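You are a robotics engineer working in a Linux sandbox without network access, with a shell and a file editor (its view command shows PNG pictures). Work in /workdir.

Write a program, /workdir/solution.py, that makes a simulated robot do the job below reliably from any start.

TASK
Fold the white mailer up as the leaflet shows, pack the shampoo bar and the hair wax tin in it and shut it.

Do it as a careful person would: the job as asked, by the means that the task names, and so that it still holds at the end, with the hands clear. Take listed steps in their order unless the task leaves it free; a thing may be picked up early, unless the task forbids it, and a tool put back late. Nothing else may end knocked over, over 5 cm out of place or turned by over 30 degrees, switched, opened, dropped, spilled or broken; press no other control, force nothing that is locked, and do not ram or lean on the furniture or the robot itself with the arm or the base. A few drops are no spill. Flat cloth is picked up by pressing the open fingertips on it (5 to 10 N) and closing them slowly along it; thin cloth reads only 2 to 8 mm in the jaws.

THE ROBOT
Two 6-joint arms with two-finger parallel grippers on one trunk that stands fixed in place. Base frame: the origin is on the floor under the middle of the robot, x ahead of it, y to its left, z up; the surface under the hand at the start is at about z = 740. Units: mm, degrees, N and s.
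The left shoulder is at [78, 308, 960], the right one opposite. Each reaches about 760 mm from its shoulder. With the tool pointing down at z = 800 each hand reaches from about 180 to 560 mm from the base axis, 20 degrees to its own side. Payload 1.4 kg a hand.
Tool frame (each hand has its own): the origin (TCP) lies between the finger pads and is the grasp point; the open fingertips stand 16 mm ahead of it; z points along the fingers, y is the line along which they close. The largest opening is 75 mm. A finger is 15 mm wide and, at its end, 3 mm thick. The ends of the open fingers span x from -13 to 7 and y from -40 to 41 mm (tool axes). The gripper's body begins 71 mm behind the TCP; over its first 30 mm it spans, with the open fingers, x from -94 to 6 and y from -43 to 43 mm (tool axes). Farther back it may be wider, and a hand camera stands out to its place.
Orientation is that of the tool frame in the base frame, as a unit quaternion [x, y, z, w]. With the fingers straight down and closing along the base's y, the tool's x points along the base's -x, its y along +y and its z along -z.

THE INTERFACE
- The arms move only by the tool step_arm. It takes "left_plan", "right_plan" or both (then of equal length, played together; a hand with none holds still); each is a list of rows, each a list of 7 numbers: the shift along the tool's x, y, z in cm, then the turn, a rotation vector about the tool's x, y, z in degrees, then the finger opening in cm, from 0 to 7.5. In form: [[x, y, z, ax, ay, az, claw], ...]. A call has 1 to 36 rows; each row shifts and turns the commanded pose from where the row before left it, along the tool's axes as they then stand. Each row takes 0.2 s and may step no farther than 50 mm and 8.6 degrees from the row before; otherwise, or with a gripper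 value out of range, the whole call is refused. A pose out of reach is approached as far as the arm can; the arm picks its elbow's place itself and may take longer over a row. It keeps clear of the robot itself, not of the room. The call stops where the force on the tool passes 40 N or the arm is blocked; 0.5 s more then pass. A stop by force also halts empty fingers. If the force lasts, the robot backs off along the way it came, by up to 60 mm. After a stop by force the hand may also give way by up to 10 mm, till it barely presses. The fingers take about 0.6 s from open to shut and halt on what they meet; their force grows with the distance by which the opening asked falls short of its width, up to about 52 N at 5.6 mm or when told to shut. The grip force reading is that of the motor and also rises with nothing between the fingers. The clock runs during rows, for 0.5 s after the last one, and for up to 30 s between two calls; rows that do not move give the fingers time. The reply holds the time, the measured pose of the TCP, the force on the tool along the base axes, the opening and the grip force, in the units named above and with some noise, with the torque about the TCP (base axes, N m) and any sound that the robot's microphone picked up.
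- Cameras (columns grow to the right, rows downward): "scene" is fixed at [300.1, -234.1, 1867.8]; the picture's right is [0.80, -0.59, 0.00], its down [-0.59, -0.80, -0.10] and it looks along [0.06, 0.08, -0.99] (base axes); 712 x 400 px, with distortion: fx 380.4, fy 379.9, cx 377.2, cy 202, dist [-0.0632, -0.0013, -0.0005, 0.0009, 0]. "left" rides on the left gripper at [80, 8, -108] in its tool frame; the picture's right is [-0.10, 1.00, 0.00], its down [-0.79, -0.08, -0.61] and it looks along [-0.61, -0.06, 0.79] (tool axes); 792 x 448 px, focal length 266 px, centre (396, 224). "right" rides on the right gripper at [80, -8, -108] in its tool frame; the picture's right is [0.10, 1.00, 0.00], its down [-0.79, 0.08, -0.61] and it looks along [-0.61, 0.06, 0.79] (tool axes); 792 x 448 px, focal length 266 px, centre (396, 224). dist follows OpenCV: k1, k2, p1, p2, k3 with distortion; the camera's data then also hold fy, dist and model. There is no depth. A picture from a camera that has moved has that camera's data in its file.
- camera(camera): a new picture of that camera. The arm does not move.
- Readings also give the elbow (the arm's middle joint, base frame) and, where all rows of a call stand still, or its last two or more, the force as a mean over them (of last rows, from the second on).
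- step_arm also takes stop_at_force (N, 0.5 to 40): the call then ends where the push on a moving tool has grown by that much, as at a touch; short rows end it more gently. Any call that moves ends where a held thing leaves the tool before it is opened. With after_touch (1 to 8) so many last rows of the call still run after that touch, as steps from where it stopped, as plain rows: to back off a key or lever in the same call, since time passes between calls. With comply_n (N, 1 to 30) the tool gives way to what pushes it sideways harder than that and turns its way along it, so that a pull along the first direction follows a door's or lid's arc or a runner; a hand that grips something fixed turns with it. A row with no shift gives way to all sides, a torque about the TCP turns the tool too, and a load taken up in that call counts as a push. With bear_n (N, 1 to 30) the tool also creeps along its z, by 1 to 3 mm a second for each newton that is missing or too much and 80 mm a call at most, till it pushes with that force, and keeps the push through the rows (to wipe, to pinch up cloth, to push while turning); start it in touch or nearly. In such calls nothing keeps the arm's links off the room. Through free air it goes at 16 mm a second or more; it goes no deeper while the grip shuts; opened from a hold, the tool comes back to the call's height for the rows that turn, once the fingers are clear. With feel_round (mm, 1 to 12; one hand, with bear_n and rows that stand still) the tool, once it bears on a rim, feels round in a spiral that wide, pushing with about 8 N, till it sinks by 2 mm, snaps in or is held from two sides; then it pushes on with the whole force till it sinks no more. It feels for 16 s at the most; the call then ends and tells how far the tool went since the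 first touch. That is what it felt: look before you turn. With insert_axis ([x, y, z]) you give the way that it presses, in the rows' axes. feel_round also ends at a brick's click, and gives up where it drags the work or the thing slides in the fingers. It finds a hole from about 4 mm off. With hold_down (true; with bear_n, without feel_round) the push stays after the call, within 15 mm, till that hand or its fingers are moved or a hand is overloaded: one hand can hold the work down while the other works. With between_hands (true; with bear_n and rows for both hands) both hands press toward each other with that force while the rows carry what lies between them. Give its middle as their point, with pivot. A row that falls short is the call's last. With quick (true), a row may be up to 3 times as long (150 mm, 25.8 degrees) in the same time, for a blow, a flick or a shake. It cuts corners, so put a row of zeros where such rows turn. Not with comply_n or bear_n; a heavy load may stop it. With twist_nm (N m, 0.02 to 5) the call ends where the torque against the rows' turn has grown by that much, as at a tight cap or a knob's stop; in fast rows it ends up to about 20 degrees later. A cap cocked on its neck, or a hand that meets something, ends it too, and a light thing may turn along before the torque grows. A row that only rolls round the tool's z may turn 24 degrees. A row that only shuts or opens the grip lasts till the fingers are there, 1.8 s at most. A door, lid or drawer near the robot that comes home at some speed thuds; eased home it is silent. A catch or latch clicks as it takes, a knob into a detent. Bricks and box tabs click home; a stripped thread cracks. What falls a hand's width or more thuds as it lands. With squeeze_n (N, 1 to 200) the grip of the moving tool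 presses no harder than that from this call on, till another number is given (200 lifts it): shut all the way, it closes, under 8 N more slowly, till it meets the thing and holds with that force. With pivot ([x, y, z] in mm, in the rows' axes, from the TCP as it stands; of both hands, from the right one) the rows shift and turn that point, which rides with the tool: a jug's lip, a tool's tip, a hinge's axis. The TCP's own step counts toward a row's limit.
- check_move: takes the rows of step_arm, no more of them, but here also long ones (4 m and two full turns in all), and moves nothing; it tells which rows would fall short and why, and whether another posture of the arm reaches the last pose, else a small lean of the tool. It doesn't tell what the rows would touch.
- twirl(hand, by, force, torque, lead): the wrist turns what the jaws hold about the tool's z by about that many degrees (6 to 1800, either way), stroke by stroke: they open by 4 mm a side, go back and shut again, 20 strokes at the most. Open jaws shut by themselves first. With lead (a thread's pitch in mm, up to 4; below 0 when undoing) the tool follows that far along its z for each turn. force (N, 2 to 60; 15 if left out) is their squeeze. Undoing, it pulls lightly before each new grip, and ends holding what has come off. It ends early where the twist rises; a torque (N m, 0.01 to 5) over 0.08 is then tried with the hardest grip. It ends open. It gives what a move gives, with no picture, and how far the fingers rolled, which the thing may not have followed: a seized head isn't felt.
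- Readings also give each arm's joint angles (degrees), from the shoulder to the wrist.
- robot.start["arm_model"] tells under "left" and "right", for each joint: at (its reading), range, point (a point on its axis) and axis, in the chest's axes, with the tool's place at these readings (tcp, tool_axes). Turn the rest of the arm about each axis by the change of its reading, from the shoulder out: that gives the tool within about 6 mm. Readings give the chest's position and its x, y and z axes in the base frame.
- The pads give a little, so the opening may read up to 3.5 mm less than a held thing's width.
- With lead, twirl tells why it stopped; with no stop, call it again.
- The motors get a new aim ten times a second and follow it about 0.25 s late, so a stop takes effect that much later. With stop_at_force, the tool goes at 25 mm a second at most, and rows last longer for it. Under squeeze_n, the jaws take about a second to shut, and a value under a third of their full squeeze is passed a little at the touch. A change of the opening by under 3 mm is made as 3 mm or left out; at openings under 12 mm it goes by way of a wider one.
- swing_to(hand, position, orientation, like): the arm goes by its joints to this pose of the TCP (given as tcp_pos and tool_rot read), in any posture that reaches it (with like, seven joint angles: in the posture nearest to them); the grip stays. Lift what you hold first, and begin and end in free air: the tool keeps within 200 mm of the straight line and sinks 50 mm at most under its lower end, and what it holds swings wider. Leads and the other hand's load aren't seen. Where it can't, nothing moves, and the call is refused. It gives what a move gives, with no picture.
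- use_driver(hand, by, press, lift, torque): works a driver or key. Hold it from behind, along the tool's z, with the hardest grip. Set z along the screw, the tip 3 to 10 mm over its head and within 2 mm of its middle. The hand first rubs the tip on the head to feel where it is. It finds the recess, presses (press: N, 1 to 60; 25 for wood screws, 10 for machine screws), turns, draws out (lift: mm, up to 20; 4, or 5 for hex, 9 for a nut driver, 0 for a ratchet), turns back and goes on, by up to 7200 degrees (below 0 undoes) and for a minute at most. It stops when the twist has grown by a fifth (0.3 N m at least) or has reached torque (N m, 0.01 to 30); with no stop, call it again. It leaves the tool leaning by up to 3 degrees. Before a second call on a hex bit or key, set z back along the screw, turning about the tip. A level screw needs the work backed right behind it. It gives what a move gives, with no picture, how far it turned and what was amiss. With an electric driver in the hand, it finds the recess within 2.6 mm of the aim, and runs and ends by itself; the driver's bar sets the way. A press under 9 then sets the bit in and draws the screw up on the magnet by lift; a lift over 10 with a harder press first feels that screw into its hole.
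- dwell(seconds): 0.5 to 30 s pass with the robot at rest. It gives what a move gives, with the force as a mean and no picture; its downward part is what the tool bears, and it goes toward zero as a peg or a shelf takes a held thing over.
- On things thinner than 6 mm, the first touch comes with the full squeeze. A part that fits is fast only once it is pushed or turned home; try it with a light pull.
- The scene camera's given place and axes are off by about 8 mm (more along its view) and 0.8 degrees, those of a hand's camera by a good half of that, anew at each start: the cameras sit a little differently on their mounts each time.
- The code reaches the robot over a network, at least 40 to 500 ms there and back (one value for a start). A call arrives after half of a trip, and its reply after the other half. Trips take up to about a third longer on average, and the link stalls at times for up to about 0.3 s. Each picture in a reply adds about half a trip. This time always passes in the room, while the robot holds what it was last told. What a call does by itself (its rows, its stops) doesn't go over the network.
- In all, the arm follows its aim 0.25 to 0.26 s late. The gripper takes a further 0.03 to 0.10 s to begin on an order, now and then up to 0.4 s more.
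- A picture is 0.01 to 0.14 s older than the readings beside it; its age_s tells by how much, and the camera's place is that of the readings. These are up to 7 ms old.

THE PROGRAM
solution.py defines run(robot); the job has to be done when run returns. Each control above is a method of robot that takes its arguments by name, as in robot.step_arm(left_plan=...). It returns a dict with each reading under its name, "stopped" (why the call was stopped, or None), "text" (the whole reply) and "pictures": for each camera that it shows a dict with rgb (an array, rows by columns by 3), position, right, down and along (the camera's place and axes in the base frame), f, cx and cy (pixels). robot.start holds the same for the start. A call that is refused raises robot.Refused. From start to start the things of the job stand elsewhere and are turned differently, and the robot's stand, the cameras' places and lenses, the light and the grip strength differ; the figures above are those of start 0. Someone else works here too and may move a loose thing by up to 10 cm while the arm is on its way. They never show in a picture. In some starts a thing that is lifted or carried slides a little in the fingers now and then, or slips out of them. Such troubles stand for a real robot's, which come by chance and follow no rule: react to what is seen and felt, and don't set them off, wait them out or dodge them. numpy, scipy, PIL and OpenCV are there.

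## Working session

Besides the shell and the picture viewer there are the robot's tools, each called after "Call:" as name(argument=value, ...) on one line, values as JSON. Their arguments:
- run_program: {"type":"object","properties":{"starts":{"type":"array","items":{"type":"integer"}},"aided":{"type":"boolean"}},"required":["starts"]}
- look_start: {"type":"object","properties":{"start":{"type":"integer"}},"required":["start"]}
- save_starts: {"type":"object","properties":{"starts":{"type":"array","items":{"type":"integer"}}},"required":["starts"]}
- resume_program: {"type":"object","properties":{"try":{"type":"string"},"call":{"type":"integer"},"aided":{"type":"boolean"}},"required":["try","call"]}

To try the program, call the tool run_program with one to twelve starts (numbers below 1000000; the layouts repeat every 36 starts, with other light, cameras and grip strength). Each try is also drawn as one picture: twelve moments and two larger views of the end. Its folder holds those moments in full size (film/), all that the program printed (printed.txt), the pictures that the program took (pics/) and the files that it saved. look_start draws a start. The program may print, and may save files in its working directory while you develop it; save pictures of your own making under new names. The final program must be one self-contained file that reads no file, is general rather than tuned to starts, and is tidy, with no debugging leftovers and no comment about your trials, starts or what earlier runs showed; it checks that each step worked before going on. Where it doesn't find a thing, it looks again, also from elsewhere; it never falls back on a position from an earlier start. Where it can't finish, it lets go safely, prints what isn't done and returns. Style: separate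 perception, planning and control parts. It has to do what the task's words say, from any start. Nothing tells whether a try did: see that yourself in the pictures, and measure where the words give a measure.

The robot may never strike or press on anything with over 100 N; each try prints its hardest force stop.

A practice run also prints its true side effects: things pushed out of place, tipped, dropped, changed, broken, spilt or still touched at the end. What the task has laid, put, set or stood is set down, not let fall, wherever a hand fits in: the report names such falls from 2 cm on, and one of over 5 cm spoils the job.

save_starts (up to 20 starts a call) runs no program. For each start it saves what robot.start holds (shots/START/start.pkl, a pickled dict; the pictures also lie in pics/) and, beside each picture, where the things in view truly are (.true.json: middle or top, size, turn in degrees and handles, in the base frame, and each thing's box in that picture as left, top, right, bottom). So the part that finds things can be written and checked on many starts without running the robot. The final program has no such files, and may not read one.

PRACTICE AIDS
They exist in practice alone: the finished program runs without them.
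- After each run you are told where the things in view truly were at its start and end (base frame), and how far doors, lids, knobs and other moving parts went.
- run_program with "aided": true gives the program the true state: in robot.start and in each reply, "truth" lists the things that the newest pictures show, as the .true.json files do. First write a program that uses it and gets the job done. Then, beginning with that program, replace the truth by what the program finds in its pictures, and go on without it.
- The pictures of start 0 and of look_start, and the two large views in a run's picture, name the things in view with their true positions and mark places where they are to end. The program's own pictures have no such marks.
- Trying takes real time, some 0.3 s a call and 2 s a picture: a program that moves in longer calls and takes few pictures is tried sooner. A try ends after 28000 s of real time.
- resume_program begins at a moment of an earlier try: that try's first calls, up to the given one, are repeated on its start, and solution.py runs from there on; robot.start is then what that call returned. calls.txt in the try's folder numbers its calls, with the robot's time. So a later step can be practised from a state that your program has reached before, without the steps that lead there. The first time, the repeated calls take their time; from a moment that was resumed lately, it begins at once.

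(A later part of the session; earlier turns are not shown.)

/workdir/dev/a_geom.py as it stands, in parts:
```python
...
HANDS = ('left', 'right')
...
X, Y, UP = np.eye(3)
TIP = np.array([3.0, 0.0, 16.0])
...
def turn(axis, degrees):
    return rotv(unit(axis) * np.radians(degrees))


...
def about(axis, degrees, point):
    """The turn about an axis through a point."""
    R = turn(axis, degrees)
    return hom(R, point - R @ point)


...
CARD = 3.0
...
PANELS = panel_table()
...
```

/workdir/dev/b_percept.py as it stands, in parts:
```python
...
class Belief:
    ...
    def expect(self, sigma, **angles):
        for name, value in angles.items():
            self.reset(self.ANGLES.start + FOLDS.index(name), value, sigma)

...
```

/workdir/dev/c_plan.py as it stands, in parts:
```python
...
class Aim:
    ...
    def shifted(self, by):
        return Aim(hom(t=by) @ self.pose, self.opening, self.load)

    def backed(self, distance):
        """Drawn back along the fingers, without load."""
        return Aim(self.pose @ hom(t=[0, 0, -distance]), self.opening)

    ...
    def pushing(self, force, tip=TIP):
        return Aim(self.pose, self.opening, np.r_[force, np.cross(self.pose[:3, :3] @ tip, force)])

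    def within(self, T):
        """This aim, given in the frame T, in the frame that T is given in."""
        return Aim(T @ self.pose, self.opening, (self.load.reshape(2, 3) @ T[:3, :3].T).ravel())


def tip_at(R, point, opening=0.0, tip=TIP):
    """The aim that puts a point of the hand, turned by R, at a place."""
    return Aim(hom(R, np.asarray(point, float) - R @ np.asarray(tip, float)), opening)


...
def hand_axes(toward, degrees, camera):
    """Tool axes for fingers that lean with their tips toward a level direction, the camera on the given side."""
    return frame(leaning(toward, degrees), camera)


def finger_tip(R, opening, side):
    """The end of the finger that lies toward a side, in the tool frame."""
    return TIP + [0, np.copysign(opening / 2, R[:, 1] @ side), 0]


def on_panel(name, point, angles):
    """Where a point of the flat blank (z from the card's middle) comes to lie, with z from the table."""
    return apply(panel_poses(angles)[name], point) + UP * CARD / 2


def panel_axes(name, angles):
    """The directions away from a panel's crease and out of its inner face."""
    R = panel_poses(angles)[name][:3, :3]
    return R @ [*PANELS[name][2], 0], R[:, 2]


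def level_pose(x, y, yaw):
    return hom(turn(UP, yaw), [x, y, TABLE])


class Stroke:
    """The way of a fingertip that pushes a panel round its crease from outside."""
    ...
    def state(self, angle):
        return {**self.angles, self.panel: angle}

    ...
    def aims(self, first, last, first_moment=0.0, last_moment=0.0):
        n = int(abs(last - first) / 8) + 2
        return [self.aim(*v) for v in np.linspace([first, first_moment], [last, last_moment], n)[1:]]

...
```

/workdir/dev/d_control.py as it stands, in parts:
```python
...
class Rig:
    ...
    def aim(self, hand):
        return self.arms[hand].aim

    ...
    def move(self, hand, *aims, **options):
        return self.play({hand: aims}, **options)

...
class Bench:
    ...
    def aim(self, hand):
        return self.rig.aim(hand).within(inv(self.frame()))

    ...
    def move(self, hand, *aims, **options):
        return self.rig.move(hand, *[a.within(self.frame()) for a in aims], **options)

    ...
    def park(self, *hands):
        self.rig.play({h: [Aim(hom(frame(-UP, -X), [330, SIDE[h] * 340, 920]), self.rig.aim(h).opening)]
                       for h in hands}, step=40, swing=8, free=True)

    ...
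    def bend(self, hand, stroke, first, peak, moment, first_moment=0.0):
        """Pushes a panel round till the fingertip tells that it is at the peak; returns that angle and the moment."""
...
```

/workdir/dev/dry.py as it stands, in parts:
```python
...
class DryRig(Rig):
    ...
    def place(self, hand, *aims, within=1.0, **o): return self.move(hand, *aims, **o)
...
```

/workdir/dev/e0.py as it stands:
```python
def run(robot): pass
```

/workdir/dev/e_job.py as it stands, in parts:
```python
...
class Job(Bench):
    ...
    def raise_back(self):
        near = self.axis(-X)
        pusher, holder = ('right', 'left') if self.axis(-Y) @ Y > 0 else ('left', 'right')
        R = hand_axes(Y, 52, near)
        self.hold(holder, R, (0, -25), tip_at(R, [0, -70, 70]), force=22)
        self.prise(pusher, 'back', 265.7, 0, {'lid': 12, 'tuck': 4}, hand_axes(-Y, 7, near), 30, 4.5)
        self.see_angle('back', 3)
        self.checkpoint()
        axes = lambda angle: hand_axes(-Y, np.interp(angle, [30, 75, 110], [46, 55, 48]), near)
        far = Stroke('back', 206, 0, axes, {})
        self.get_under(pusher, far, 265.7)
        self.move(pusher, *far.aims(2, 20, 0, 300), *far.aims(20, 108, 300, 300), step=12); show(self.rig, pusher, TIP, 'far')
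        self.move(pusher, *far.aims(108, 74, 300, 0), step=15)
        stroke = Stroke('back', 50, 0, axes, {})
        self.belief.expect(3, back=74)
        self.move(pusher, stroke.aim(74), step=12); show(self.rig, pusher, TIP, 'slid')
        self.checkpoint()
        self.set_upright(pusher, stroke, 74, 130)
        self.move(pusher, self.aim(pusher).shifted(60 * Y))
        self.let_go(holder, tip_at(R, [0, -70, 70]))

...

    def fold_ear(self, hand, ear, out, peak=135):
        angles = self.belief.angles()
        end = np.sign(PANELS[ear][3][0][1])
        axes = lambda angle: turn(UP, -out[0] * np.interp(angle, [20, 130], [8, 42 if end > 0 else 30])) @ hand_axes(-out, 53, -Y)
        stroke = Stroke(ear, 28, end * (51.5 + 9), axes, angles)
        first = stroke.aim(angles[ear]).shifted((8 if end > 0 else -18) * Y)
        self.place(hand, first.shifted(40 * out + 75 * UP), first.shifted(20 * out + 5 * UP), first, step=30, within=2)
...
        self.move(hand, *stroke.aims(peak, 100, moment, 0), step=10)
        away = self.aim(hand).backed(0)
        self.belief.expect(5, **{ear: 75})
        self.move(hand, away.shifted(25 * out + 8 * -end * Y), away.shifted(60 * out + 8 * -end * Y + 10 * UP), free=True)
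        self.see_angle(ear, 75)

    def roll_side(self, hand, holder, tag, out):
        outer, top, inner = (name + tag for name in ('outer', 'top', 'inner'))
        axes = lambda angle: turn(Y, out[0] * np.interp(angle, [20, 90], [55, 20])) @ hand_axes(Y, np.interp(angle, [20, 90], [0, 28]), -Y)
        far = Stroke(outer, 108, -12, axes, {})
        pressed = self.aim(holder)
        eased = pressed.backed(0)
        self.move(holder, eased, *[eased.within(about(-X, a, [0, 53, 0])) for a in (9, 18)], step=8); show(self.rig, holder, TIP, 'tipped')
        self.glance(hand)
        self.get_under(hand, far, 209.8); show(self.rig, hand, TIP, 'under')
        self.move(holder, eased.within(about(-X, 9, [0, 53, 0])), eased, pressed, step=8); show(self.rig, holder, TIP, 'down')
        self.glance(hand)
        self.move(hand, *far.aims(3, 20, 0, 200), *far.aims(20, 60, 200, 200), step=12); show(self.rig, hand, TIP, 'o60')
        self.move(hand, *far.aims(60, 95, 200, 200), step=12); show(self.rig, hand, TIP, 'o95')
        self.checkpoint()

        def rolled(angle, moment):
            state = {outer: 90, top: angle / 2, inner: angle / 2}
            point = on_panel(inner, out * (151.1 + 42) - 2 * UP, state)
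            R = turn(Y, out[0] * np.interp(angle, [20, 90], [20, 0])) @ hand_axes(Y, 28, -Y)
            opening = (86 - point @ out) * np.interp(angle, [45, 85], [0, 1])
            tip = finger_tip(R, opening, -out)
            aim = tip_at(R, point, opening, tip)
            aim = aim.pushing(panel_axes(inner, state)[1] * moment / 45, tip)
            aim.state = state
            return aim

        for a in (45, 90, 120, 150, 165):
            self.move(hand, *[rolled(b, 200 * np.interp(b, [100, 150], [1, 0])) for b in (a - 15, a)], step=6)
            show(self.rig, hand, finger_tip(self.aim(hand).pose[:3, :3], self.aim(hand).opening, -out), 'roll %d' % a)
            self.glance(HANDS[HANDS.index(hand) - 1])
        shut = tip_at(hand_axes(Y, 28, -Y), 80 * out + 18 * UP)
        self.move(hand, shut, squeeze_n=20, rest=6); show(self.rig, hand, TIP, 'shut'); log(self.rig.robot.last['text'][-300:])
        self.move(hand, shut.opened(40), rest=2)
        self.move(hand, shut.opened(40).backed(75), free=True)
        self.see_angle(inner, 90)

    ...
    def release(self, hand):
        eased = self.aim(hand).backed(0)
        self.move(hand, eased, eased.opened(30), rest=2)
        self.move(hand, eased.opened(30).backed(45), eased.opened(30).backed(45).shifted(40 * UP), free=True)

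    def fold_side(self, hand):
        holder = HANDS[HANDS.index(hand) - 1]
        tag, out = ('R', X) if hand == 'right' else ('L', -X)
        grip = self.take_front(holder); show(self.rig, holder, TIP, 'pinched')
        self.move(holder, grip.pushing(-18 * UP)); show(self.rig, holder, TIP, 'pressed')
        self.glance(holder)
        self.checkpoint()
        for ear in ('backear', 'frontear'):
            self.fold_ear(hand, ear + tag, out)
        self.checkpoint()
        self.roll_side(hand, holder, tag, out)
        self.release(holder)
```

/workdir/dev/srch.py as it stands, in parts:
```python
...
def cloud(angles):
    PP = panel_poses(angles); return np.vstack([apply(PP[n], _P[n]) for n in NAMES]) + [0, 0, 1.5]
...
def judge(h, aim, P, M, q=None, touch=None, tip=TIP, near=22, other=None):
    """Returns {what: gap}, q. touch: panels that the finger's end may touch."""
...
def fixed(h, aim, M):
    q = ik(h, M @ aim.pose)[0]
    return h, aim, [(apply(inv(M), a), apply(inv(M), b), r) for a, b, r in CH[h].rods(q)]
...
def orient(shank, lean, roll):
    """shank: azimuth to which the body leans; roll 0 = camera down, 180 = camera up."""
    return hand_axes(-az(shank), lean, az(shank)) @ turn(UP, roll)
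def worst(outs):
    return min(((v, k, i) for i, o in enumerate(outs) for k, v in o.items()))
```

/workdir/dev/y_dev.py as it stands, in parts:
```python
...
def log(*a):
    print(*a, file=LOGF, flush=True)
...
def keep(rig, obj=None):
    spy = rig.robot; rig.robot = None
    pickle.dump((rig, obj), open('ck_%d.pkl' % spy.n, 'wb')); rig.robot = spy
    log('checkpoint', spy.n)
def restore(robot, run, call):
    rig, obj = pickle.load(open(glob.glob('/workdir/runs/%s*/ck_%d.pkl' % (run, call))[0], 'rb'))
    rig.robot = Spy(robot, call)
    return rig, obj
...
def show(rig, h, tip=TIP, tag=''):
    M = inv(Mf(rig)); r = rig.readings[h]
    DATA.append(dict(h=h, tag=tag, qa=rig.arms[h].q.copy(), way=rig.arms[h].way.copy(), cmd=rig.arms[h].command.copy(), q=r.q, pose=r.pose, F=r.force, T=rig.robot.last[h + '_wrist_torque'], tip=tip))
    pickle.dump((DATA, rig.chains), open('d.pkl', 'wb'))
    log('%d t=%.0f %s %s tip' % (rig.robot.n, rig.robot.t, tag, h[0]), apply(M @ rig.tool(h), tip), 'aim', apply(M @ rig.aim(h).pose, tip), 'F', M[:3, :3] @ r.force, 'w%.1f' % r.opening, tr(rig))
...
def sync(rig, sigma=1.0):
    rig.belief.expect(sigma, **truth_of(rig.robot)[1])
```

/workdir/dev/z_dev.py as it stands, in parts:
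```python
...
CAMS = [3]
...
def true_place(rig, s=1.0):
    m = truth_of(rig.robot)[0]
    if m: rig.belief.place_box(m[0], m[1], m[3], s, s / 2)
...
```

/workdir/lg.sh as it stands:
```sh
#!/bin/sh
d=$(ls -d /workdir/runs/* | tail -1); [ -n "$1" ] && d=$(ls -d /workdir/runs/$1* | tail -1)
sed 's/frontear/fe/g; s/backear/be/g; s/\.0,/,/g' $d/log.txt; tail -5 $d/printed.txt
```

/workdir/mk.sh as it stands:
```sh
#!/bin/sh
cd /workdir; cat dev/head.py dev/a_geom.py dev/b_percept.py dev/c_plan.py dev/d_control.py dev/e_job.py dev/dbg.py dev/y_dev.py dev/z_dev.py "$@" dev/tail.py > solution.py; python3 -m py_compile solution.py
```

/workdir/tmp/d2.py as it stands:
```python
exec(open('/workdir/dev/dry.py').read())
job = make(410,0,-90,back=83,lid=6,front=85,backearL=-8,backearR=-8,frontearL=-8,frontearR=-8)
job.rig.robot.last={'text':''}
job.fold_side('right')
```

```bash
cd /workdir; ./lg.sh | grep -v "^  glance\|^right\|^chest" | sed -E 's/ (fe|be)L=[-0-9]*//g; s/ (lid)=[-0-9]*//g'; grep -i -n "click\|sound\|hear" runs/043*/texts.txt | head
```

```text
150 t=257 pinched l tip [-46.5 -50.3  33.2] aim [-48.  -51.5  33. ] F [ 0.2 -3.8  0.8] w2.7 T[414, -2, 742, -91, 1] front=88 back=81 feR=-9
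151 t=260 pressed l tip [-49.8 -51.5  30.3] aim [-48.  -51.5  33. ] F [ 0.6  0.  16.9] w2.7 T[414, -1, 742, -91, 0] front=90 back=80 feR=-9
checkpoint 152
155 t=267 ear20 r tip [106.1  47.8  12.4] aim [107.3  46.3  11.5] F [-0.9 -2.8  0.6] w0.0 T[414, -1, 742, -91, 1] beR=16 front=90 feR=-9 back=83
156 t=269 ear70 r tip [91.4 28.6 14.6] aim [92.4 28.  14.5] F [ 1.7  5.7 -5.4] w0.0 T[414, -1, 742, -91, 0] beR=66 front=90 feR=-9 back=83
157 t=271 reached 138 M 55 r tip [61.7 32.8 15.6] aim [62.3 31.4 14. ] F [ 1.1 -0.8  3.8] w0.0 T[414, -1, 742, -91, 0] beR=133 front=90 back=75 feR=-9
  see 162 beR 68.1 T[414, -1, 742, -91, 0] front=90 beR=68 feR=-9 back=75
167 t=284 ear20 r tip [109.8 -44.7  10.4] aim [107.3 -44.8  10.5] F [ 1.7 -2.4  0.9] w0.0 T[414, 0, 742, -91, 0] feR=31 front=90 beR=68 back=75
168 t=286 ear70 r tip [ 90.5 -26.2  12.2] aim [ 92.4 -26.3  10.6] F [ 2.6  1.2 -1. ] w0.0 T[414, 0, 742, -91, 0] feR=68 front=90 beR=68 back=75
169 t=288 reached 142 M 55 r tip [ 61.1 -33.4   7.6] aim [ 62.3 -29.6  10.6] F [2.4 2.9 2.5] w0.0 T[414, 0, 742, -91, 0] feR=138 front=90 beR=68 back=75
  see 174 feR 71.0 T[414, 0, 742, -91, 0] front=90 feR=71 beR=68 back=75
checkpoint 174
175 t=297 tipped l tip [-46.  -40.5  59.7] aim [-47.  -38.1  64.3] F [-2.  -6.1 -0.7] w2.7 T[415, -2, 758, -91, 15] outerR=-1 front=92 feR=71 beR=68 back=75
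179 t=303 under r tip [195.7  -8.    2.5] aim [191.2 -12.    1.5] F [ 2.5 -2.8  1. ] w0.0 T[413, 5, 757, -90, 16] front=92 outerR=1 back=75 feR=71 beR=68
180 t=308 down l tip [-54.8 -56.6  30.8] aim [-47.  -53.5  33. ] F [-2.4  2.4 17. ] w2.7 T[413, 5, 742, -90, 0] innerR=3 front=90 topR=3 outerR=3 back=75 feR=71 beR=68
182 t=312 o60 r tip [132.3  -8.9 101. ] aim [139.8 -12.   93.5] F [ 0.6  2.4 -0.5] w0.0 T[413, 5, 742, -90, 0] front=90 feR=71 innerR=-1 beR=68 topR=19 back=75
183 t=314 o95 r tip [ 67.9 -12.1 114.7] aim [ 76.8 -12.  109.4] F [ 2.4 -2.2  0.1] w0.0 T[413, 5, 742, -90, 0] front=90 feR=71 beR=68 back=75
checkpoint 183
184 t=317 roll 45 r tip [41.7 -9.8 92.9] aim [ 52.3   0.  100. ] F [ 2.2 -2.9  0.4] w0.0 T[413, 5, 742, -90, 0] front=90 feR=71 beR=68 back=75 topR=19
186 t=319 roll 90 r tip [ 47.3 -15.7  51.6] aim [36.4  0.  69.4] F [ 1.6 -1.   0.3] w49.8 T[413, 5, 742, -90, 0] feR=71 front=90 beR=68 topR=19 back=75 innerR=-1
188 t=321 roll 120 r tip [ 54.5 -10.2  35.3] aim [39.9  0.  46.7] F [ 0.9 -1.   1.5] w46.7 T[413, 5, 742, -90, 0] feR=71 front=90 beR=68 topR=19 back=75 innerR=-1
190 t=323 roll 150 r tip [55.5 -1.8 27.4] aim [53.9  0.  29. ] F [ 4.2 -4.7  1.5] w31.5 T[413, 5, 742, -90, 0] feR=82 beR=68 front=90 topR=19 back=75 innerR=-1
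192 t=324 roll 165 r tip [64.5  0.1 23.2] aim [63.7  0.  23.4] F [ 2.4 -3.8  1.4] w23.6 T[413, 5, 742, -90, 0] feR=83 beR=68 front=90 topR=19 back=75 innerR=-1
194 t=327 shut r tip [80.2 -0.1 17.4] aim [80.  0. 18.] F [-0.1 -1.8  1.1] w2.3 T[413, 5, 742, -90, 0] feR=90 beR=68 front=90 topR=19 innerR=-1 back=75
th: 2.3
  see 199 innerR -1.2 T[413, 5, 742, -90, 0] front=90 feR=71 beR=68 back=75 topR=19 innerR=-1
  see 205 front 85.0 T[412, 3, 741, -90, 0] innerR=-1 topR=19 feR=71 beR=68
checkpoint 205
```

```bash
cd /workdir; python3 - <<'E'
s=open('dev/e_job.py').read()
s=s.replace("""        pressed = self.aim(holder)
        eased = pressed.backed(0)
""","""        upright = self.aim(holder)
        eased = upright.backed(0).within(about(X, 11, np.array([0, -51.5, CARD / 2])))
        pressed = eased.pushing(-18 * UP)
""")
s=s.replace("for a in (9, 18)], step=8)","for a in (10, 21)], step=8)").replace("far = Stroke(outer, 108, -12, axes, {})","far = Stroke(outer, 110, -22, axes, {})")
s=s.replace("""        self.move(hand, *far.aims(3, 20, 0, 200), *far.aims(20, 60, 200, 200), step=12); show(self.rig, hand, TIP, 'o60')
        self.move(hand, *far.aims(60, 95, 200, 200), step=12); show(self.rig, hand, TIP, 'o95')
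""","""        for a, b in ((5, 15), (15, 25), (25, 40), (40, 60), (60, 80), (80, 95)):
            self.move(hand, *far.aims(a, b, 150 * (a > 5), 150), step=12); show(self.rig, hand, TIP, 'o%d' % b)
        self.move(holder, upright); show(self.rig, holder, TIP, 'upright')
""")
open('dev/e_job.py','w').write(s)
E
cat > dev/e7.py <<'E'
def run(robot):
    rig, _ = restore(robot, '043', 174)
    job = Job(rig); sync(rig); true_place(rig)
    job.roll_side('right', 'left', 'R', X); job.release('left')
    job.park(*HANDS); job.see_angle('front', 85)
    keep(rig)
E
./mk.sh dev/e7.py; cat > lg2.sh <<'E'
#!/bin/sh
./lg.sh $1 | grep -v "^  glance\|^right\|^chest\|^left" | sed -E "s/ (${2:-XX})=[-0-9]*//g"; d=$(ls -d /workdir/runs/* | tail -1); grep -i -n "click\|sound\|hear" $d/texts.txt | head
E
chmod +x lg2.sh
```

```text
(no output)
```

Call:
resume_program(try="043_start26", call=174, aided=true)

```text
start 26: the program ran to its end; ended at 344 s after 35 calls; force stops 0; side effects: none; picture: runs/044_start26/film.png
truly, at the start (base frame, mm): white mailer middle [343.0, -45.0, 741.0], turned -167.0 degrees; shampoo bar middle [443.0, 338.0, 750.0], turned 104.0 degrees; white mailer inside top [344.0, -49.0, 743.0], turned -167.0 degrees; hair wax tin middle [366.0, -389.0, 749.0], turned 51.0 degrees; white mailer front wall middle [325.0, 35.0, 741.0], turned to 0.0 degrees (shut 90.0, open 0.0); white mailer left front ear middle [425.0, 56.0, 741.0], turned to -0.0 degrees (shut 90.0, open 0.0); white mailer right front ear middle [225.0, 12.0, 741.0], turned to -0.0 degrees (shut 90.0, open 0.0); white mailer lid middle [378.0, -203.0, 741.0], turned to -0.0 degrees (shut 90.0, open 0.0); white mailer right lid wing middle [286.0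, -224.0, 741.0], turned to 0.0 degrees (shut 90.0, open 0.0); white mailer tuck flap middle [395.0, -278.0, 741.0], turned to -0.0 degrees (shut 90.0, open 0.0); white mailer back wall middle [361.0, -125.0, 741.0], turned to -0.0 degrees (shut 90.0, open 0.0); white mailer right back ear middle [260.0, -146.0, 741.0], turned to 0.0 degrees (shut 90.0, open 0.0); white mailer left outer wall middle [454.0, -20.0, 741.0], turned to -0.0 degrees (shut 90.0, open 0.0); white mailer right outer wall middle [232.0, -69.0, 741.0], turned to -0.0 degrees (shut 90.0, open 0.0); white mailer left lid wing middle [470.0, -183.0, 741.0], turned to 0.0 degrees (shut 90.0, open 0.0); white mailer left wall top middle [487.0, -13.0, 741.0], turned to -0.0 degrees (shut 90.0, open 0.0)
truly, at the end (base frame, mm): white mailer middle [411.0, 3.0, 741.0], turned -94.0 degrees; shampoo bar middle [443.0, 338.0, 750.0], turned 104.0 degrees; white mailer inside top [415.0, 3.0, 743.0], turned -94.0 degrees; hair wax tin middle [366.0, -389.0, 749.0], turned 51.0 degrees; white mailer left inner wall middle [422.0, 184.0, 742.0], turned to -0.0 degrees (shut 90.0, open 0.0); white mailer right inner wall middle [404.0, -112.0, 824.0], turned to 8.0 degrees (shut 90.0, open 0.0); white mailer right wall top middle [403.0, -118.0, 792.0], turned to 44.7 degrees (shut 90.0, open 0.0); white mailer left wall top middle [420.0, 151.0, 742.0], turned to 0.0 degrees (shut 90.0, open 0.0); white mailer left front ear middle [360.0, 109.0, 770.0], turned to -8.9 degrees (shut 90.0, open 0.0); white mailer right outer wall middle [404.0, -99.0, 765.0], turned to 50.0 degrees (shut 90.0, open 0.0); white mailer left outer wall middle [418.0, 117.0, 742.0], turned to 0.2 degrees (shut 90.0, open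 0.0); white mailer right lid wing middle [489.0, -96.0, 847.0], turned to -0.0 degrees (shut 90.0, open 0.0); white mailer right front ear middle [374.0, -77.0, 773.0], turned to 81.7 degrees (shut 90.0, open 0.0); white mailer left lid wing middle [501.0, 92.0, 847.0], turned to -0.0 degrees (shut 90.0, open 0.0); white mailer right back ear middle [447.0, -86.0, 776.0], turned to 70.5 degrees (shut 90.0, open 0.0); white mailer left back ear middle [482.0, 101.0, 768.0], turned to -8.0 degrees (shut 90.0, open 0.0)
truly, parts that move: white mailer front wall turns from 90 (shut) to 0 (open) degrees: 0 at the start, 0 to 90.4 on the way, 84.7 at the end; white mailer left front ear turns from 90 (shut) to 0 (open) degrees: -0 at the start, -8.9 to -0 on the way, -8.9 at the end; white mailer right front ear turns from 90 (shut) to 0 (open) degrees: -0 at the start, -8.9 to 138.5 on the way, 81.7 at the end; white mailer lid turns from 90 (shut) to 0 (open) degrees: -0 at the start, -0 to 6.8 on the way, 6.7 at the end; white mailer right lid wing turns from 90 (shut) to 0 (open) degrees: 0 at the start, 0 to 0 on the way, -0 at the end; white mailer tuck flap turns from 90 (shut) to 0 (open) degrees: -0 at the start, -0 to 0.1 on the way, 0.1 at the end; white mailer back wall turns from 90 (shut) to 0 (open) degrees: -0 at the start, -0 to 83.2 on the way, 69.8 at the end; white mailer right back ear turns from 90 (shut) to 0 (open) degrees: 0 at the start, -8 to 133.2 on the way, 70.5 at the end
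```

```bash
cd /workdir; ./lg2.sh "" "feL|beL|lid"
```

```text
175 t=297 tipped l tip [-46.  -42.2  65.6] aim [-47.  -40.5  70.2] F [-0.2 -5.4 -0.4] w2.7 T[415, -1, 760, -92, 16] topR=1 innerR=1 outerR=-2 front=83 feR=71 beR=68 back=75
178 t=302 under r tip [197.6 -18.9   1.5] aim [193.2 -22.    1.5] F [5.  1.7 0.2] w0.0 T[415, 0, 759, -91, 19] front=82 topR=-1 outerR=1 back=74 feR=71 beR=68
179 t=307 down l tip [-51.9 -62.2  29.5] aim [-47.  -59.5  32. ] F [-0.6  0.8 15.4] w2.7 T[415, 2, 742, -91, 0] innerR=2 front=78 topR=2 outerR=4 feR=71 back=74 beR=68
181 t=308 o15 r tip [191.4 -22.5  28.7] aim [190.2 -22.   27.1] F [ 2.6  1.6 -2.9] w0.0 T[415, 2, 742, -91, 0] innerR=6 front=78 topR=7 outerR=12 feR=71 beR=68 back=74
182 t=310 o25 r tip [182.9 -20.9  47.4] aim [184.2 -22.   45.3] F [ 4.3  4.7 -3.2] w0.0 T[415, 2, 742, -91, 0] innerR=9 front=78 topR=10 outerR=20 feR=71 beR=68 back=74
183 t=311 o40 r tip [167.6 -19.2  72.9] aim [169.4 -22.   69.9] F [ 1.1  2.8 -1.7] w0.0 T[415, 2, 742, -91, 0] innerR=8 front=78 topR=9 outerR=34 feR=71 beR=68 back=74
184 t=313 o60 r tip [138.4 -19.2  98.7] aim [140.8 -22.   95.3] F [ 0.   3.1 -1.2] w0.0 T[415, 2, 742, -91, 0] innerR=8 front=78 topR=9 outerR=54 feR=78 beR=74 back=71
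185 t=315 o80 r tip [102.2 -20.  112.9] aim [105.3 -22.  109.3] F [-0.7  5.3 -2.4] w0.0 T[415, 2, 742, -91, 0] innerR=7 front=78 topR=8 feR=85 outerR=75 beR=83 back=71
186 t=316 o95 r tip [ 72.6 -21.1 113. ] aim [ 76.6 -22.  111.3] F [ 2.3  0.5 -1.5] w0.0 T[415, 2, 742, -91, 0] innerR=7 front=78 topR=8 feR=90 outerR=90 beR=90 back=71
187 t=318 upright l tip [-50.3 -53.6  30. ] aim [-47.  -53.5  33. ] F [-1.2 -4.3 17.7] w2.7 T[415, 2, 741, -91, 0] innerR=7 front=89 topR=8 feR=90 outerR=90 beR=90 back=71
checkpoint 187
188 t=320 roll 45 r tip [46.9 -8.8 96.2] aim [ 52.3   0.  100. ] F [ 3.2 -3.1 -1.8] w0.0 T[415, 2, 742, -91, 0] innerR=14 front=90 topR=37 outerR=90 feR=90 beR=92 back=71
190 t=322 roll 90 r tip [33.6 -7.7 67.1] aim [36.4  0.  69.4] F [ 4.4 -5.3  4.5] w49.8 T[415, 2, 741, -91, 0] innerR=20 topR=75 front=90 feR=89 outerR=85 beR=87 back=71
192 t=324 roll 120 r tip [37.5 -7.4 64.8] aim [39.9  0.  46.7] F [-3.9 -5.3 17.7] w46.7 T[415, 2, 741, -91, 0] innerR=21 topR=76 front=89 feR=89 outerR=85 beR=87 back=71
194 t=326 roll 150 r tip [45.8 -6.7 64.3] aim [53.9  0.  29. ] F [  1.2 -11.6  22.6] w31.9 T[415, 2, 741, -91, 0] innerR=15 topR=76 front=89 outerR=90 feR=90 beR=103 back=71
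196 t=327 roll 165 r tip [49.9 34.4 65.8] aim [63.7  0.  23.4] F [ 0.5 -0.2 15.2] w22.4 T[416, 2, 741, -91, 0] topR=76 innerR=13 beR=103 front=90 outerR=90 feR=90 back=71
198 t=330 shut r tip [69.1 36.7 64.6] aim [80.  0. 18.] F [ 1.7 -3.2 16.7] w0.4 T[416, 2, 741, -91, 0] topR=76 innerR=13 beR=103 front=90 outerR=90 feR=90 back=70
th: 0.4
  see 203 innerR 12.3 T[415, 2, 742, -91, 0] innerR=12 front=90 topR=68 feR=88 outerR=73 beR=82 back=70
  see 209 front 85.0 T[411, 3, 741, -94, 0] innerR=8 topR=45 outerR=50 feR=82 beR=70
checkpoint 209
```

```bash
cd /workdir; python3 - <<'E'
s=open('dev/e_job.py').read()
s=s.replace("""        self.checkpoint()

        def rolled""","""        self.checkpoint()
        self.roll_over(hand, tag, out)

    def roll_over(self, hand, tag, out):
        outer, top, inner = (name + tag for name in ('outer', 'top', 'inner'))

        def rolled""")
s=s.replace("state = {outer: 90, top: angle / 2, inner: angle / 2}","state = {outer: 90, top: min(0.75 * angle, 85), inner: angle - min(0.75 * angle, 85)}")
s=s.replace("opening = (86 - point @ out) * np.interp(angle, [45, 85], [0, 1])","opening = (np.interp(angle, [115, 150], [100, 87]) - point @ out) * np.interp(angle, [45, 75], [0, 1])")
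s=s.replace("""            aim = aim.pushing(panel_axes(inner, state)[1] * moment / 45, tip)
""","""            along, normal = panel_axes(inner, state)
            aim = aim.pushing((normal + along * np.interp(angle, [45, 90], [0, 0.5])) * moment / 45, tip)
""")
s=s.replace("for a in (45, 90, 120, 150, 165):","for a in (45, 60, 75, 90, 105, 120, 135, 150, 165):").replace("rolled(b, 200 * np.interp(b, [100, 150], [1, 0])) for b in (a - 15, a)]","rolled(b, 160 * np.interp(b, [115, 150], [1, 0])) for b in (a - 7, a)]")
s=s.replace("            self.glance(HANDS[HANDS.index(hand) - 1])\n","")
s=s.replace("; log(self.rig.robot.last['text'][-300:])","")
open('dev/e_job.py','w').write(s)
E
cat > dev/e7.py <<'E'
def run(robot):
    rig, _ = restore(robot, '044', 187)
    job = Job(rig); sync(rig); true_place(rig)
    job.roll_over('right', 'R', X); job.release('left')
    job.park(*HANDS); job.see_angle('front', 85)
    keep(rig)
E
./mk.sh dev/e7.py
```

```text
(no output)
```

Call:
resume_program(try="044_start26", call=187, aided=true)

```text
start 26: the program ran to its end; ended at 347 s after 21 calls; force stops 0; side effects: none; picture: runs/045_start26/film.png
truly, at the start (base frame, mm): white mailer middle [343.0, -45.0, 741.0], turned -167.0 degrees; shampoo bar middle [443.0, 338.0, 750.0], turned 104.0 degrees; white mailer inside top [344.0, -49.0, 743.0], turned -167.0 degrees; hair wax tin middle [366.0, -389.0, 749.0], turned 51.0 degrees; white mailer front wall middle [325.0, 35.0, 741.0], turned to 0.0 degrees (shut 90.0, open 0.0); white mailer left front ear middle [425.0, 56.0, 741.0], turned to -0.0 degrees (shut 90.0, open 0.0); white mailer right front ear middle [225.0, 12.0, 741.0], turned to -0.0 degrees (shut 90.0, open 0.0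); white mailer lid middle [378.0, -203.0, 741.0], turned to -0.0 degrees (shut 90.0, open 0.0); white mailer right lid wing middle [286.0, -224.0, 741.0], turned to 0.0 degrees (shut 90.0, open 0.0); white mailer tuck flap middle [395.0, -278.0, 741.0], turned to -0.0 degrees (shut 90.0, open 0.0); white mailer back wall middle [361.0, -125.0, 741.0], turned to -0.0 degrees (shut 90.0, open 0.0); white mailer right back ear middle [260.0, -146.0, 741.0], turned to 0.0 degrees (shut 90.0, open 0.0); white mailer left outer wall middle [454.0, -20.0, 741.0], turned to -0.0 degrees (shut 90.0, open 0.0); white mailer right outer wall middle [232.0, -69.0, 741.0], turned to -0.0 degrees (shut 90.0, open 0.0); white mailer left lid wing middle [470.0, -183.0, 741.0], turned to 0.0 degrees (shut 90.0, open 0.0); white mailer left wall top middle [487.0, -13.0, 741.0], turned to -0.0 degrees (shut 90.0, open 0.0)
truly, at the end (base frame, mm): white mailer middle [416.0, 2.0, 741.0], turned -91.0 degrees; shampoo bar middle [443.0, 338.0, 750.0], turned 104.0 degrees; white mailer inside top [420.0, 2.0, 743.0], turned -91.0 degrees; hair wax tin middle [366.0, -389.0, 749.0], turned 51.0 degrees; white mailer left inner wall middle [418.0, 183.0, 742.0], turned to -0.0 degrees (shut 90.0, open 0.0); white mailer right wall top middle [414.0, -126.0, 787.0], turned to 36.5 degrees (shut 90.0, open 0.0); white mailer right inner wall middle [414.0, -104.0, 810.0], turned to 58.2 degrees (shut 90.0, open 0.0); white mailer left wall top middle [418.0, 150.0, 742.0], turned to 0.0 degrees (shut 90.0, open 0.0); white mailer left front ear middle [359.0, 105.0, 770.0], turned to -8.9 degrees (shut 90.0, open 0.0); white mailer right outer wall middle [414.0, -104.0, 763.0], turned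 to 43.9 degrees (shut 90.0, open 0.0); white mailer left outer wall middle [417.0, 116.0, 742.0], turned to 0.2 degrees (shut 90.0, open 0.0); white mailer right front ear middle [382.0, -82.0, 773.0], turned to 79.9 degrees (shut 90.0, open 0.0); white mailer left lid wing middle [500.0, 95.0, 848.0], turned to -0.0 degrees (shut 90.0, open 0.0); white mailer right lid wing middle [498.0, -94.0, 848.0], turned to -0.0 degrees (shut 90.0, open 0.0); white mailer right back ear middle [456.0, -87.0, 776.0], turned to 68.1 degrees (shut 90.0, open 0.0); white mailer left back ear middle [481.0, 103.0, 768.0], turned to -8.0 degrees (shut 90.0, open 0.0)
truly, parts that move: white mailer front wall turns from 90 (shut) to 0 (open) degrees: 0 at the start, 0 to 89.7 on the way, 84.5 at the end; white mailer left front ear turns from 90 (shut) to 0 (open) degrees: -0 at the start, -8.9 to -0 on the way, -8.9 at the end; white mailer right front ear turns from 90 (shut) to 0 (open) degrees: -0 at the start, -0 to 90 on the way, 79.9 at the end; white mailer lid turns from 90 (shut) to 0 (open) degrees: -0 at the start, -0 to 6.8 on the way, 6.8 at the end; white mailer right lid wing turns from 90 (shut) to 0 (open) degrees: 0 at the start, 0 to 0 on the way, -0 at the end; white mailer tuck flap turns from 90 (shut) to 0 (open) degrees: -0 at the start, -0 to 0.1 on the way, 0.1 at the end; white mailer back wall turns from 90 (shut) to 0 (open) degrees: -0 at the start, -0 to 75 on the way, 70.1 at the end; white mailer right back ear turns from 90 (shut) to 0 (open) degrees: 0 at the start, 0 to 93.9 on the way, 68.1 at the end
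```

```bash
cd /workdir; ./lg2.sh "" "feL|beL|lid"
```

```text
188 t=320 roll 45 r tip [49.8 -8.  94.7] aim [51.1  0.  99.4] F [-0.1  2.6  1.4] w0.0 T[415, 2, 741, -91, 0] innerR=14 topR=37 front=89 outerR=90 feR=90 beR=92 back=71
189 t=322 roll 60 r tip [36.2 -7.1 87.3] aim [43.   0.  90.1] F [-1.2 -0.   3.3] w28.9 T[415, 2, 741, -91, 0] innerR=14 topR=53 front=90 outerR=90 feR=90 beR=94 back=71
190 t=323 roll 75 r tip [26.2 -6.7 78. ] aim [37.5  0.  79.2] F [ 1.9 -1.7  3.4] w62.7 T[415, 2, 741, -91, 0] innerR=14 topR=68 front=90 outerR=88 feR=89 beR=92 back=71
191 t=325 roll 90 r tip [27.7 -6.6 65.4] aim [34.9  0.  67.2] F [ 2.6 -1.3  1.6] w65.7 T[415, 2, 741, -91, 0] innerR=23 topR=75 outerR=85 front=90 feR=89 beR=88 back=71
192 t=326 roll 105 r tip [30.9 -6.4 49.8] aim [35.4  0.  55. ] F [ 0.7 -1.   2.3] w65.7 T[415, 2, 741, -91, 0] innerR=46 topR=68 outerR=86 feR=89 front=90 beR=88 back=71
193 t=327 roll 120 r tip [37.8 -5.8 39.7] aim [39.1  0.  43.9] F [-0.7  0.4  2.6] w59.3 T[415, 2, 742, -91, 0] innerR=63 topR=64 outerR=87 feR=89 front=90 beR=88 back=71
194 t=328 roll 135 r tip [44.4 -3.9 33. ] aim [45.3  0.  34.9] F [-1.  -1.5  2.7] w47.1 T[415, 2, 741, -91, 0] innerR=76 topR=62 outerR=88 feR=89 beR=89 front=90 back=71
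195 t=330 roll 150 r tip [53.2 -1.3 30.5] aim [53.7  0.  27.8] F [ 2.8 -5.8  3.6] w33.1 T[415, 2, 741, -91, 0] innerR=89 outerR=88 topR=59 feR=89 beR=89 front=90 back=71
196 t=331 roll 165 r tip [61.8 -0.9 29.6] aim [63.6  0.  23.1] F [ 0.1 -0.3  5.8] w24.3 T[416, 2, 741, -91, 0] innerR=103 outerR=89 topR=55 feR=89 beR=89 front=90 back=70
197 t=333 shut r tip [75.9 -0.5 27.7] aim [80.  0. 18.] F [ 2.7 -7.3  9.1] w19.0 T[416, 2, 741, -91, 0] innerR=113 outerR=90 topR=51 feR=89 beR=89 front=90 back=70
  see 202 innerR 59.3 T[416, 2, 742, -91, 0] innerR=59 front=90 feR=86 topR=38 outerR=50 beR=70 back=70
  see 208 front 85.0 T[416, 2, 741, -91, 0] topR=36 innerR=58 outerR=44 feR=80 beR=68
checkpoint 208
```

```bash
cd /workdir; cat > tmp/s1.py <<'E'
exec(open('/workdir/dev/srch.py').read())
M = level_pose(412,0,-90)
hold = fixed('left', tip_at(hand_axes(X,28,-X), [-48,-51.5,33]), M)
for ear,end,base in (('backearR',1,dict(back=78,lid=6,front=90,frontearR=-8)),('frontearR',-1,dict(back=78,lid=6,front=90,backearR=90))):
  for r in (28,36):
    e=160
    st = Stroke(ear,r,end*(51.5+9),None,base); P = cloud(st.state(e)); p = on_panel(ear, st.point, st.state(e)); res=[]
    for sh,ln,rl in itertools.product((-45,-30,-20,-10,0,10,20),(25,35,45,55,60),range(-60,181,20)):
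        o,q = judge('right', tip_at(orient(sh,ln,rl),p), P, M, touch=[ear], other=hold); o={k:v for k,v in o.items() if k!='f0-floor'}
        res.append((worst([o])[:2],sh,ln,rl))
    res.sort(reverse=True); print(ear,r, ' '.join('(%d,%d,%d):%.0f %s'%(*r[1:],*r[0]) for r in res[:10]))
E
time python3 tmp/s1.py
```

```text
backearR 28 (-45,60,80):15 table (-30,55,-40):13 table (-20,55,-40):13 table (-30,45,-40):12 hands (-30,45,-20):10 hands (-45,55,100):5 body-innerR (-45,45,100):4 body-wingR (-20,45,-40):4 body-wingR (-45,45,-40):4 hands (-30,55,100):3 f0-back
backearR 36 (-20,55,-40):14 table (-30,45,-40):7 hands (-20,45,-40):5 body-wingR (-30,45,-20):5 hands (-45,60,80):4 body-wingR (-30,55,-40):4 body-front (-45,55,100):3 body-frontearR (-45,45,100):3 body-wingR (-20,45,-20):3 body-wingR (-30,45,120):3 body-wingR
frontearR 28 (20,45,20):9 rod-box (10,35,140):4 f1-front (10,45,40):3 f1-front (10,45,20):3 f2-front (0,45,120):3 body-innerR (10,25,140):2 f1-front (10,55,40):2 body-wingR (10,45,120):2 body-innerR (0,35,120):2 f1-front (0,55,100):2 body-wingR
frontearR 36 (20,45,20):5 hands (20,45,0):3 f1-front (10,35,140):3 f1-backearR (10,45,20):3 f2-front (10,45,40):2 f2-front (-10,55,100):2 f1-front (-10,45,80):2 f2-front (-10,45,100):2 f1-front (-10,35,100):1 f1-front (0,60,60):1 f3-wingR
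real	0m20.604s
user	0m20.110s
sys	0m0.147s
```

```bash
cd /workdir; python3 - <<'E'
s=open('dev/c_plan.py').read()
s=s.replace('''def finger_tip(''','''def from_side(out, lean, swing=0.0, roll=0.0):
    """Tool axes for a hand that leans out to a side with its camera below, then swung toward the lid and rolled."""
    return turn(UP, out[0] * swing) @ hand_axes(-out, lean, out) @ turn(UP, out[0] * roll)


def finger_tip(''')
open('dev/c_plan.py','w').write(s)
s=open('dev/e_job.py').read()
a=s.index("    def fold_ear("); b=s.index("    def roll_side(")
s=s[:a]+'''    def fold_ear(self, hand, ear, out, peak=158):
        angles = self.belief.angles()
        end = np.sign(PANELS[ear][3][0][1])
        first, last = np.array([(53, -8, 90), (58, -45, 82)] if end > 0 else [(45, -5, 20), (45, 20, 20)])
        axes = lambda angle: from_side(out, *(first + (last - first) * np.interp(angle, [20, 140], [0, 1])))
        stroke = Stroke(ear, 28, end * (51.5 + (9 if end > 0 else 16)), axes, angles)
        first = stroke.aim(angles[ear]).shifted(end * 12 * Y)
        self.place(hand, first.shifted(40 * out + 75 * UP), first.shifted(20 * out + 5 * UP), first, step=30, within=2)
        self.move(hand, *stroke.aims(angles[ear], 20, 0, 40), step=8); show(self.rig, hand, TIP, 'ear20')
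        self.move(hand, *stroke.aims(20, 70, 40, 55), step=8); show(self.rig, hand, TIP, 'ear70')
        reached, moment = self.bend(hand, stroke, 70, peak, 55, 55); show(self.rig, hand, TIP, 'reached %.0f M %.0f' % (reached, moment))
        self.move(hand, *stroke.aims(peak, 100, moment, 0), step=10)
        away = self.aim(hand).backed(0)
        self.belief.expect(5, **{ear: 90})
        self.move(hand, away.shifted(25 * out), away.shifted(60 * out + 10 * UP), free=True)
        self.see_angle(ear, 90)

    def nudge_back(self, hand, out):
        """Pushes the back wall upright by the lid's wing."""
        angles = self.belief.angles()
        R = from_side(out, 53, 0, 90)
        at = lambda back: tip_at(R, on_panel('wingR' if out[0] > 0 else 'wingL', 105 * out + 165 * Y - 5 * UP, {**angles, 'back': back}))
        first = at(angles['back'] - 8)
        self.move(hand, first.shifted(60 * out), first, at(94), at(80), step=10); show(self.rig, hand, TIP, 'nudged')
        self.move(hand, at(76), at(76).shifted(60 * out), free=True)
        self.see_angle('back', 84)

'''+s[b:]
s=s.replace("""        for ear in ('backear', 'frontear'):
            self.fold_ear(hand, ear + tag, out)
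""","""        for ear in ('backear', 'frontear'):
            self.fold_ear(hand, ear + tag, out)
        self.nudge_back(hand, out)
""")
s=s.replace("within(about(X, 11, np.array([0, -51.5, CARD / 2])))","within(about(X, 4, np.array([0, -51.5, CARD / 2])))")
open('dev/e_job.py','w').write(s)
E
./mk.sh dev/e0.py; python3 tmp/d2.py; cat > dev/e7.py <<'E'
def run(robot):
    rig, _ = restore(robot, '039', 146); CAMS[0] = 2
    job = Job(rig); sync(rig); true_place(rig)
    job.fold_side('right')
    job.park(*HANDS); job.see_angle('front', 85)
    keep(rig)
E
./mk.sh dev/e7.py
```

```text
fold_side/take_front:1151 margin 60 l j3@0 | l:f1-front -5@0
fold_side/fold_ear:1082 margin 26 r j4@0 | r:f1-backearR 1@2Traceback (most recent call last):
  File "/workdir/tmp/d2.py", line 4, in <module>
    job.fold_side('right')
    ~~~~~~~~~~~~~^^^^^^^^^
  File "/workdir/solution.py", line 1168, in fold_side
    self.fold_ear(hand, ear + tag, out)
    ~~~~~~~~~~~~~^^^^^^^^^^^^^^^^^^^^^^
  File "/workdir/solution.py", line 1083, in fold_ear
    self.move(hand, *stroke.aims(angles[ear], 20, 0, 40), step=8); show(self.rig, hand, TIP, 'ear20')
                     ~~~~~~~~~~~^^^^^^^^^^^^^^^^^^^^^^^^
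  File "/workdir/solution.py", line 678, in aims
    return [self.aim(*v) for v in np.linspace([first, first_moment], [last, last_moment], n)[1:]]
            ~~~~~~~~^^^^
  File "<string>", line 31, in aim2
  File "/workdir/solution.py", line 673, in aim
    aim = tip_at(self.axes(angle), on_panel(self.panel, self.point, state))
                 ~~~~~~~~~^^^^^^^
  File "/workdir/solution.py", line 1079, in <lambda>
    axes = lambda angle: from_side(out, *(first + (last - first) * np.interp(angle, [20, 140], [0, 1])))
                                                   ~~~~~^~~~~~~
TypeError: unsupported operand type(s) for -: 'int' and 'Aim'
```

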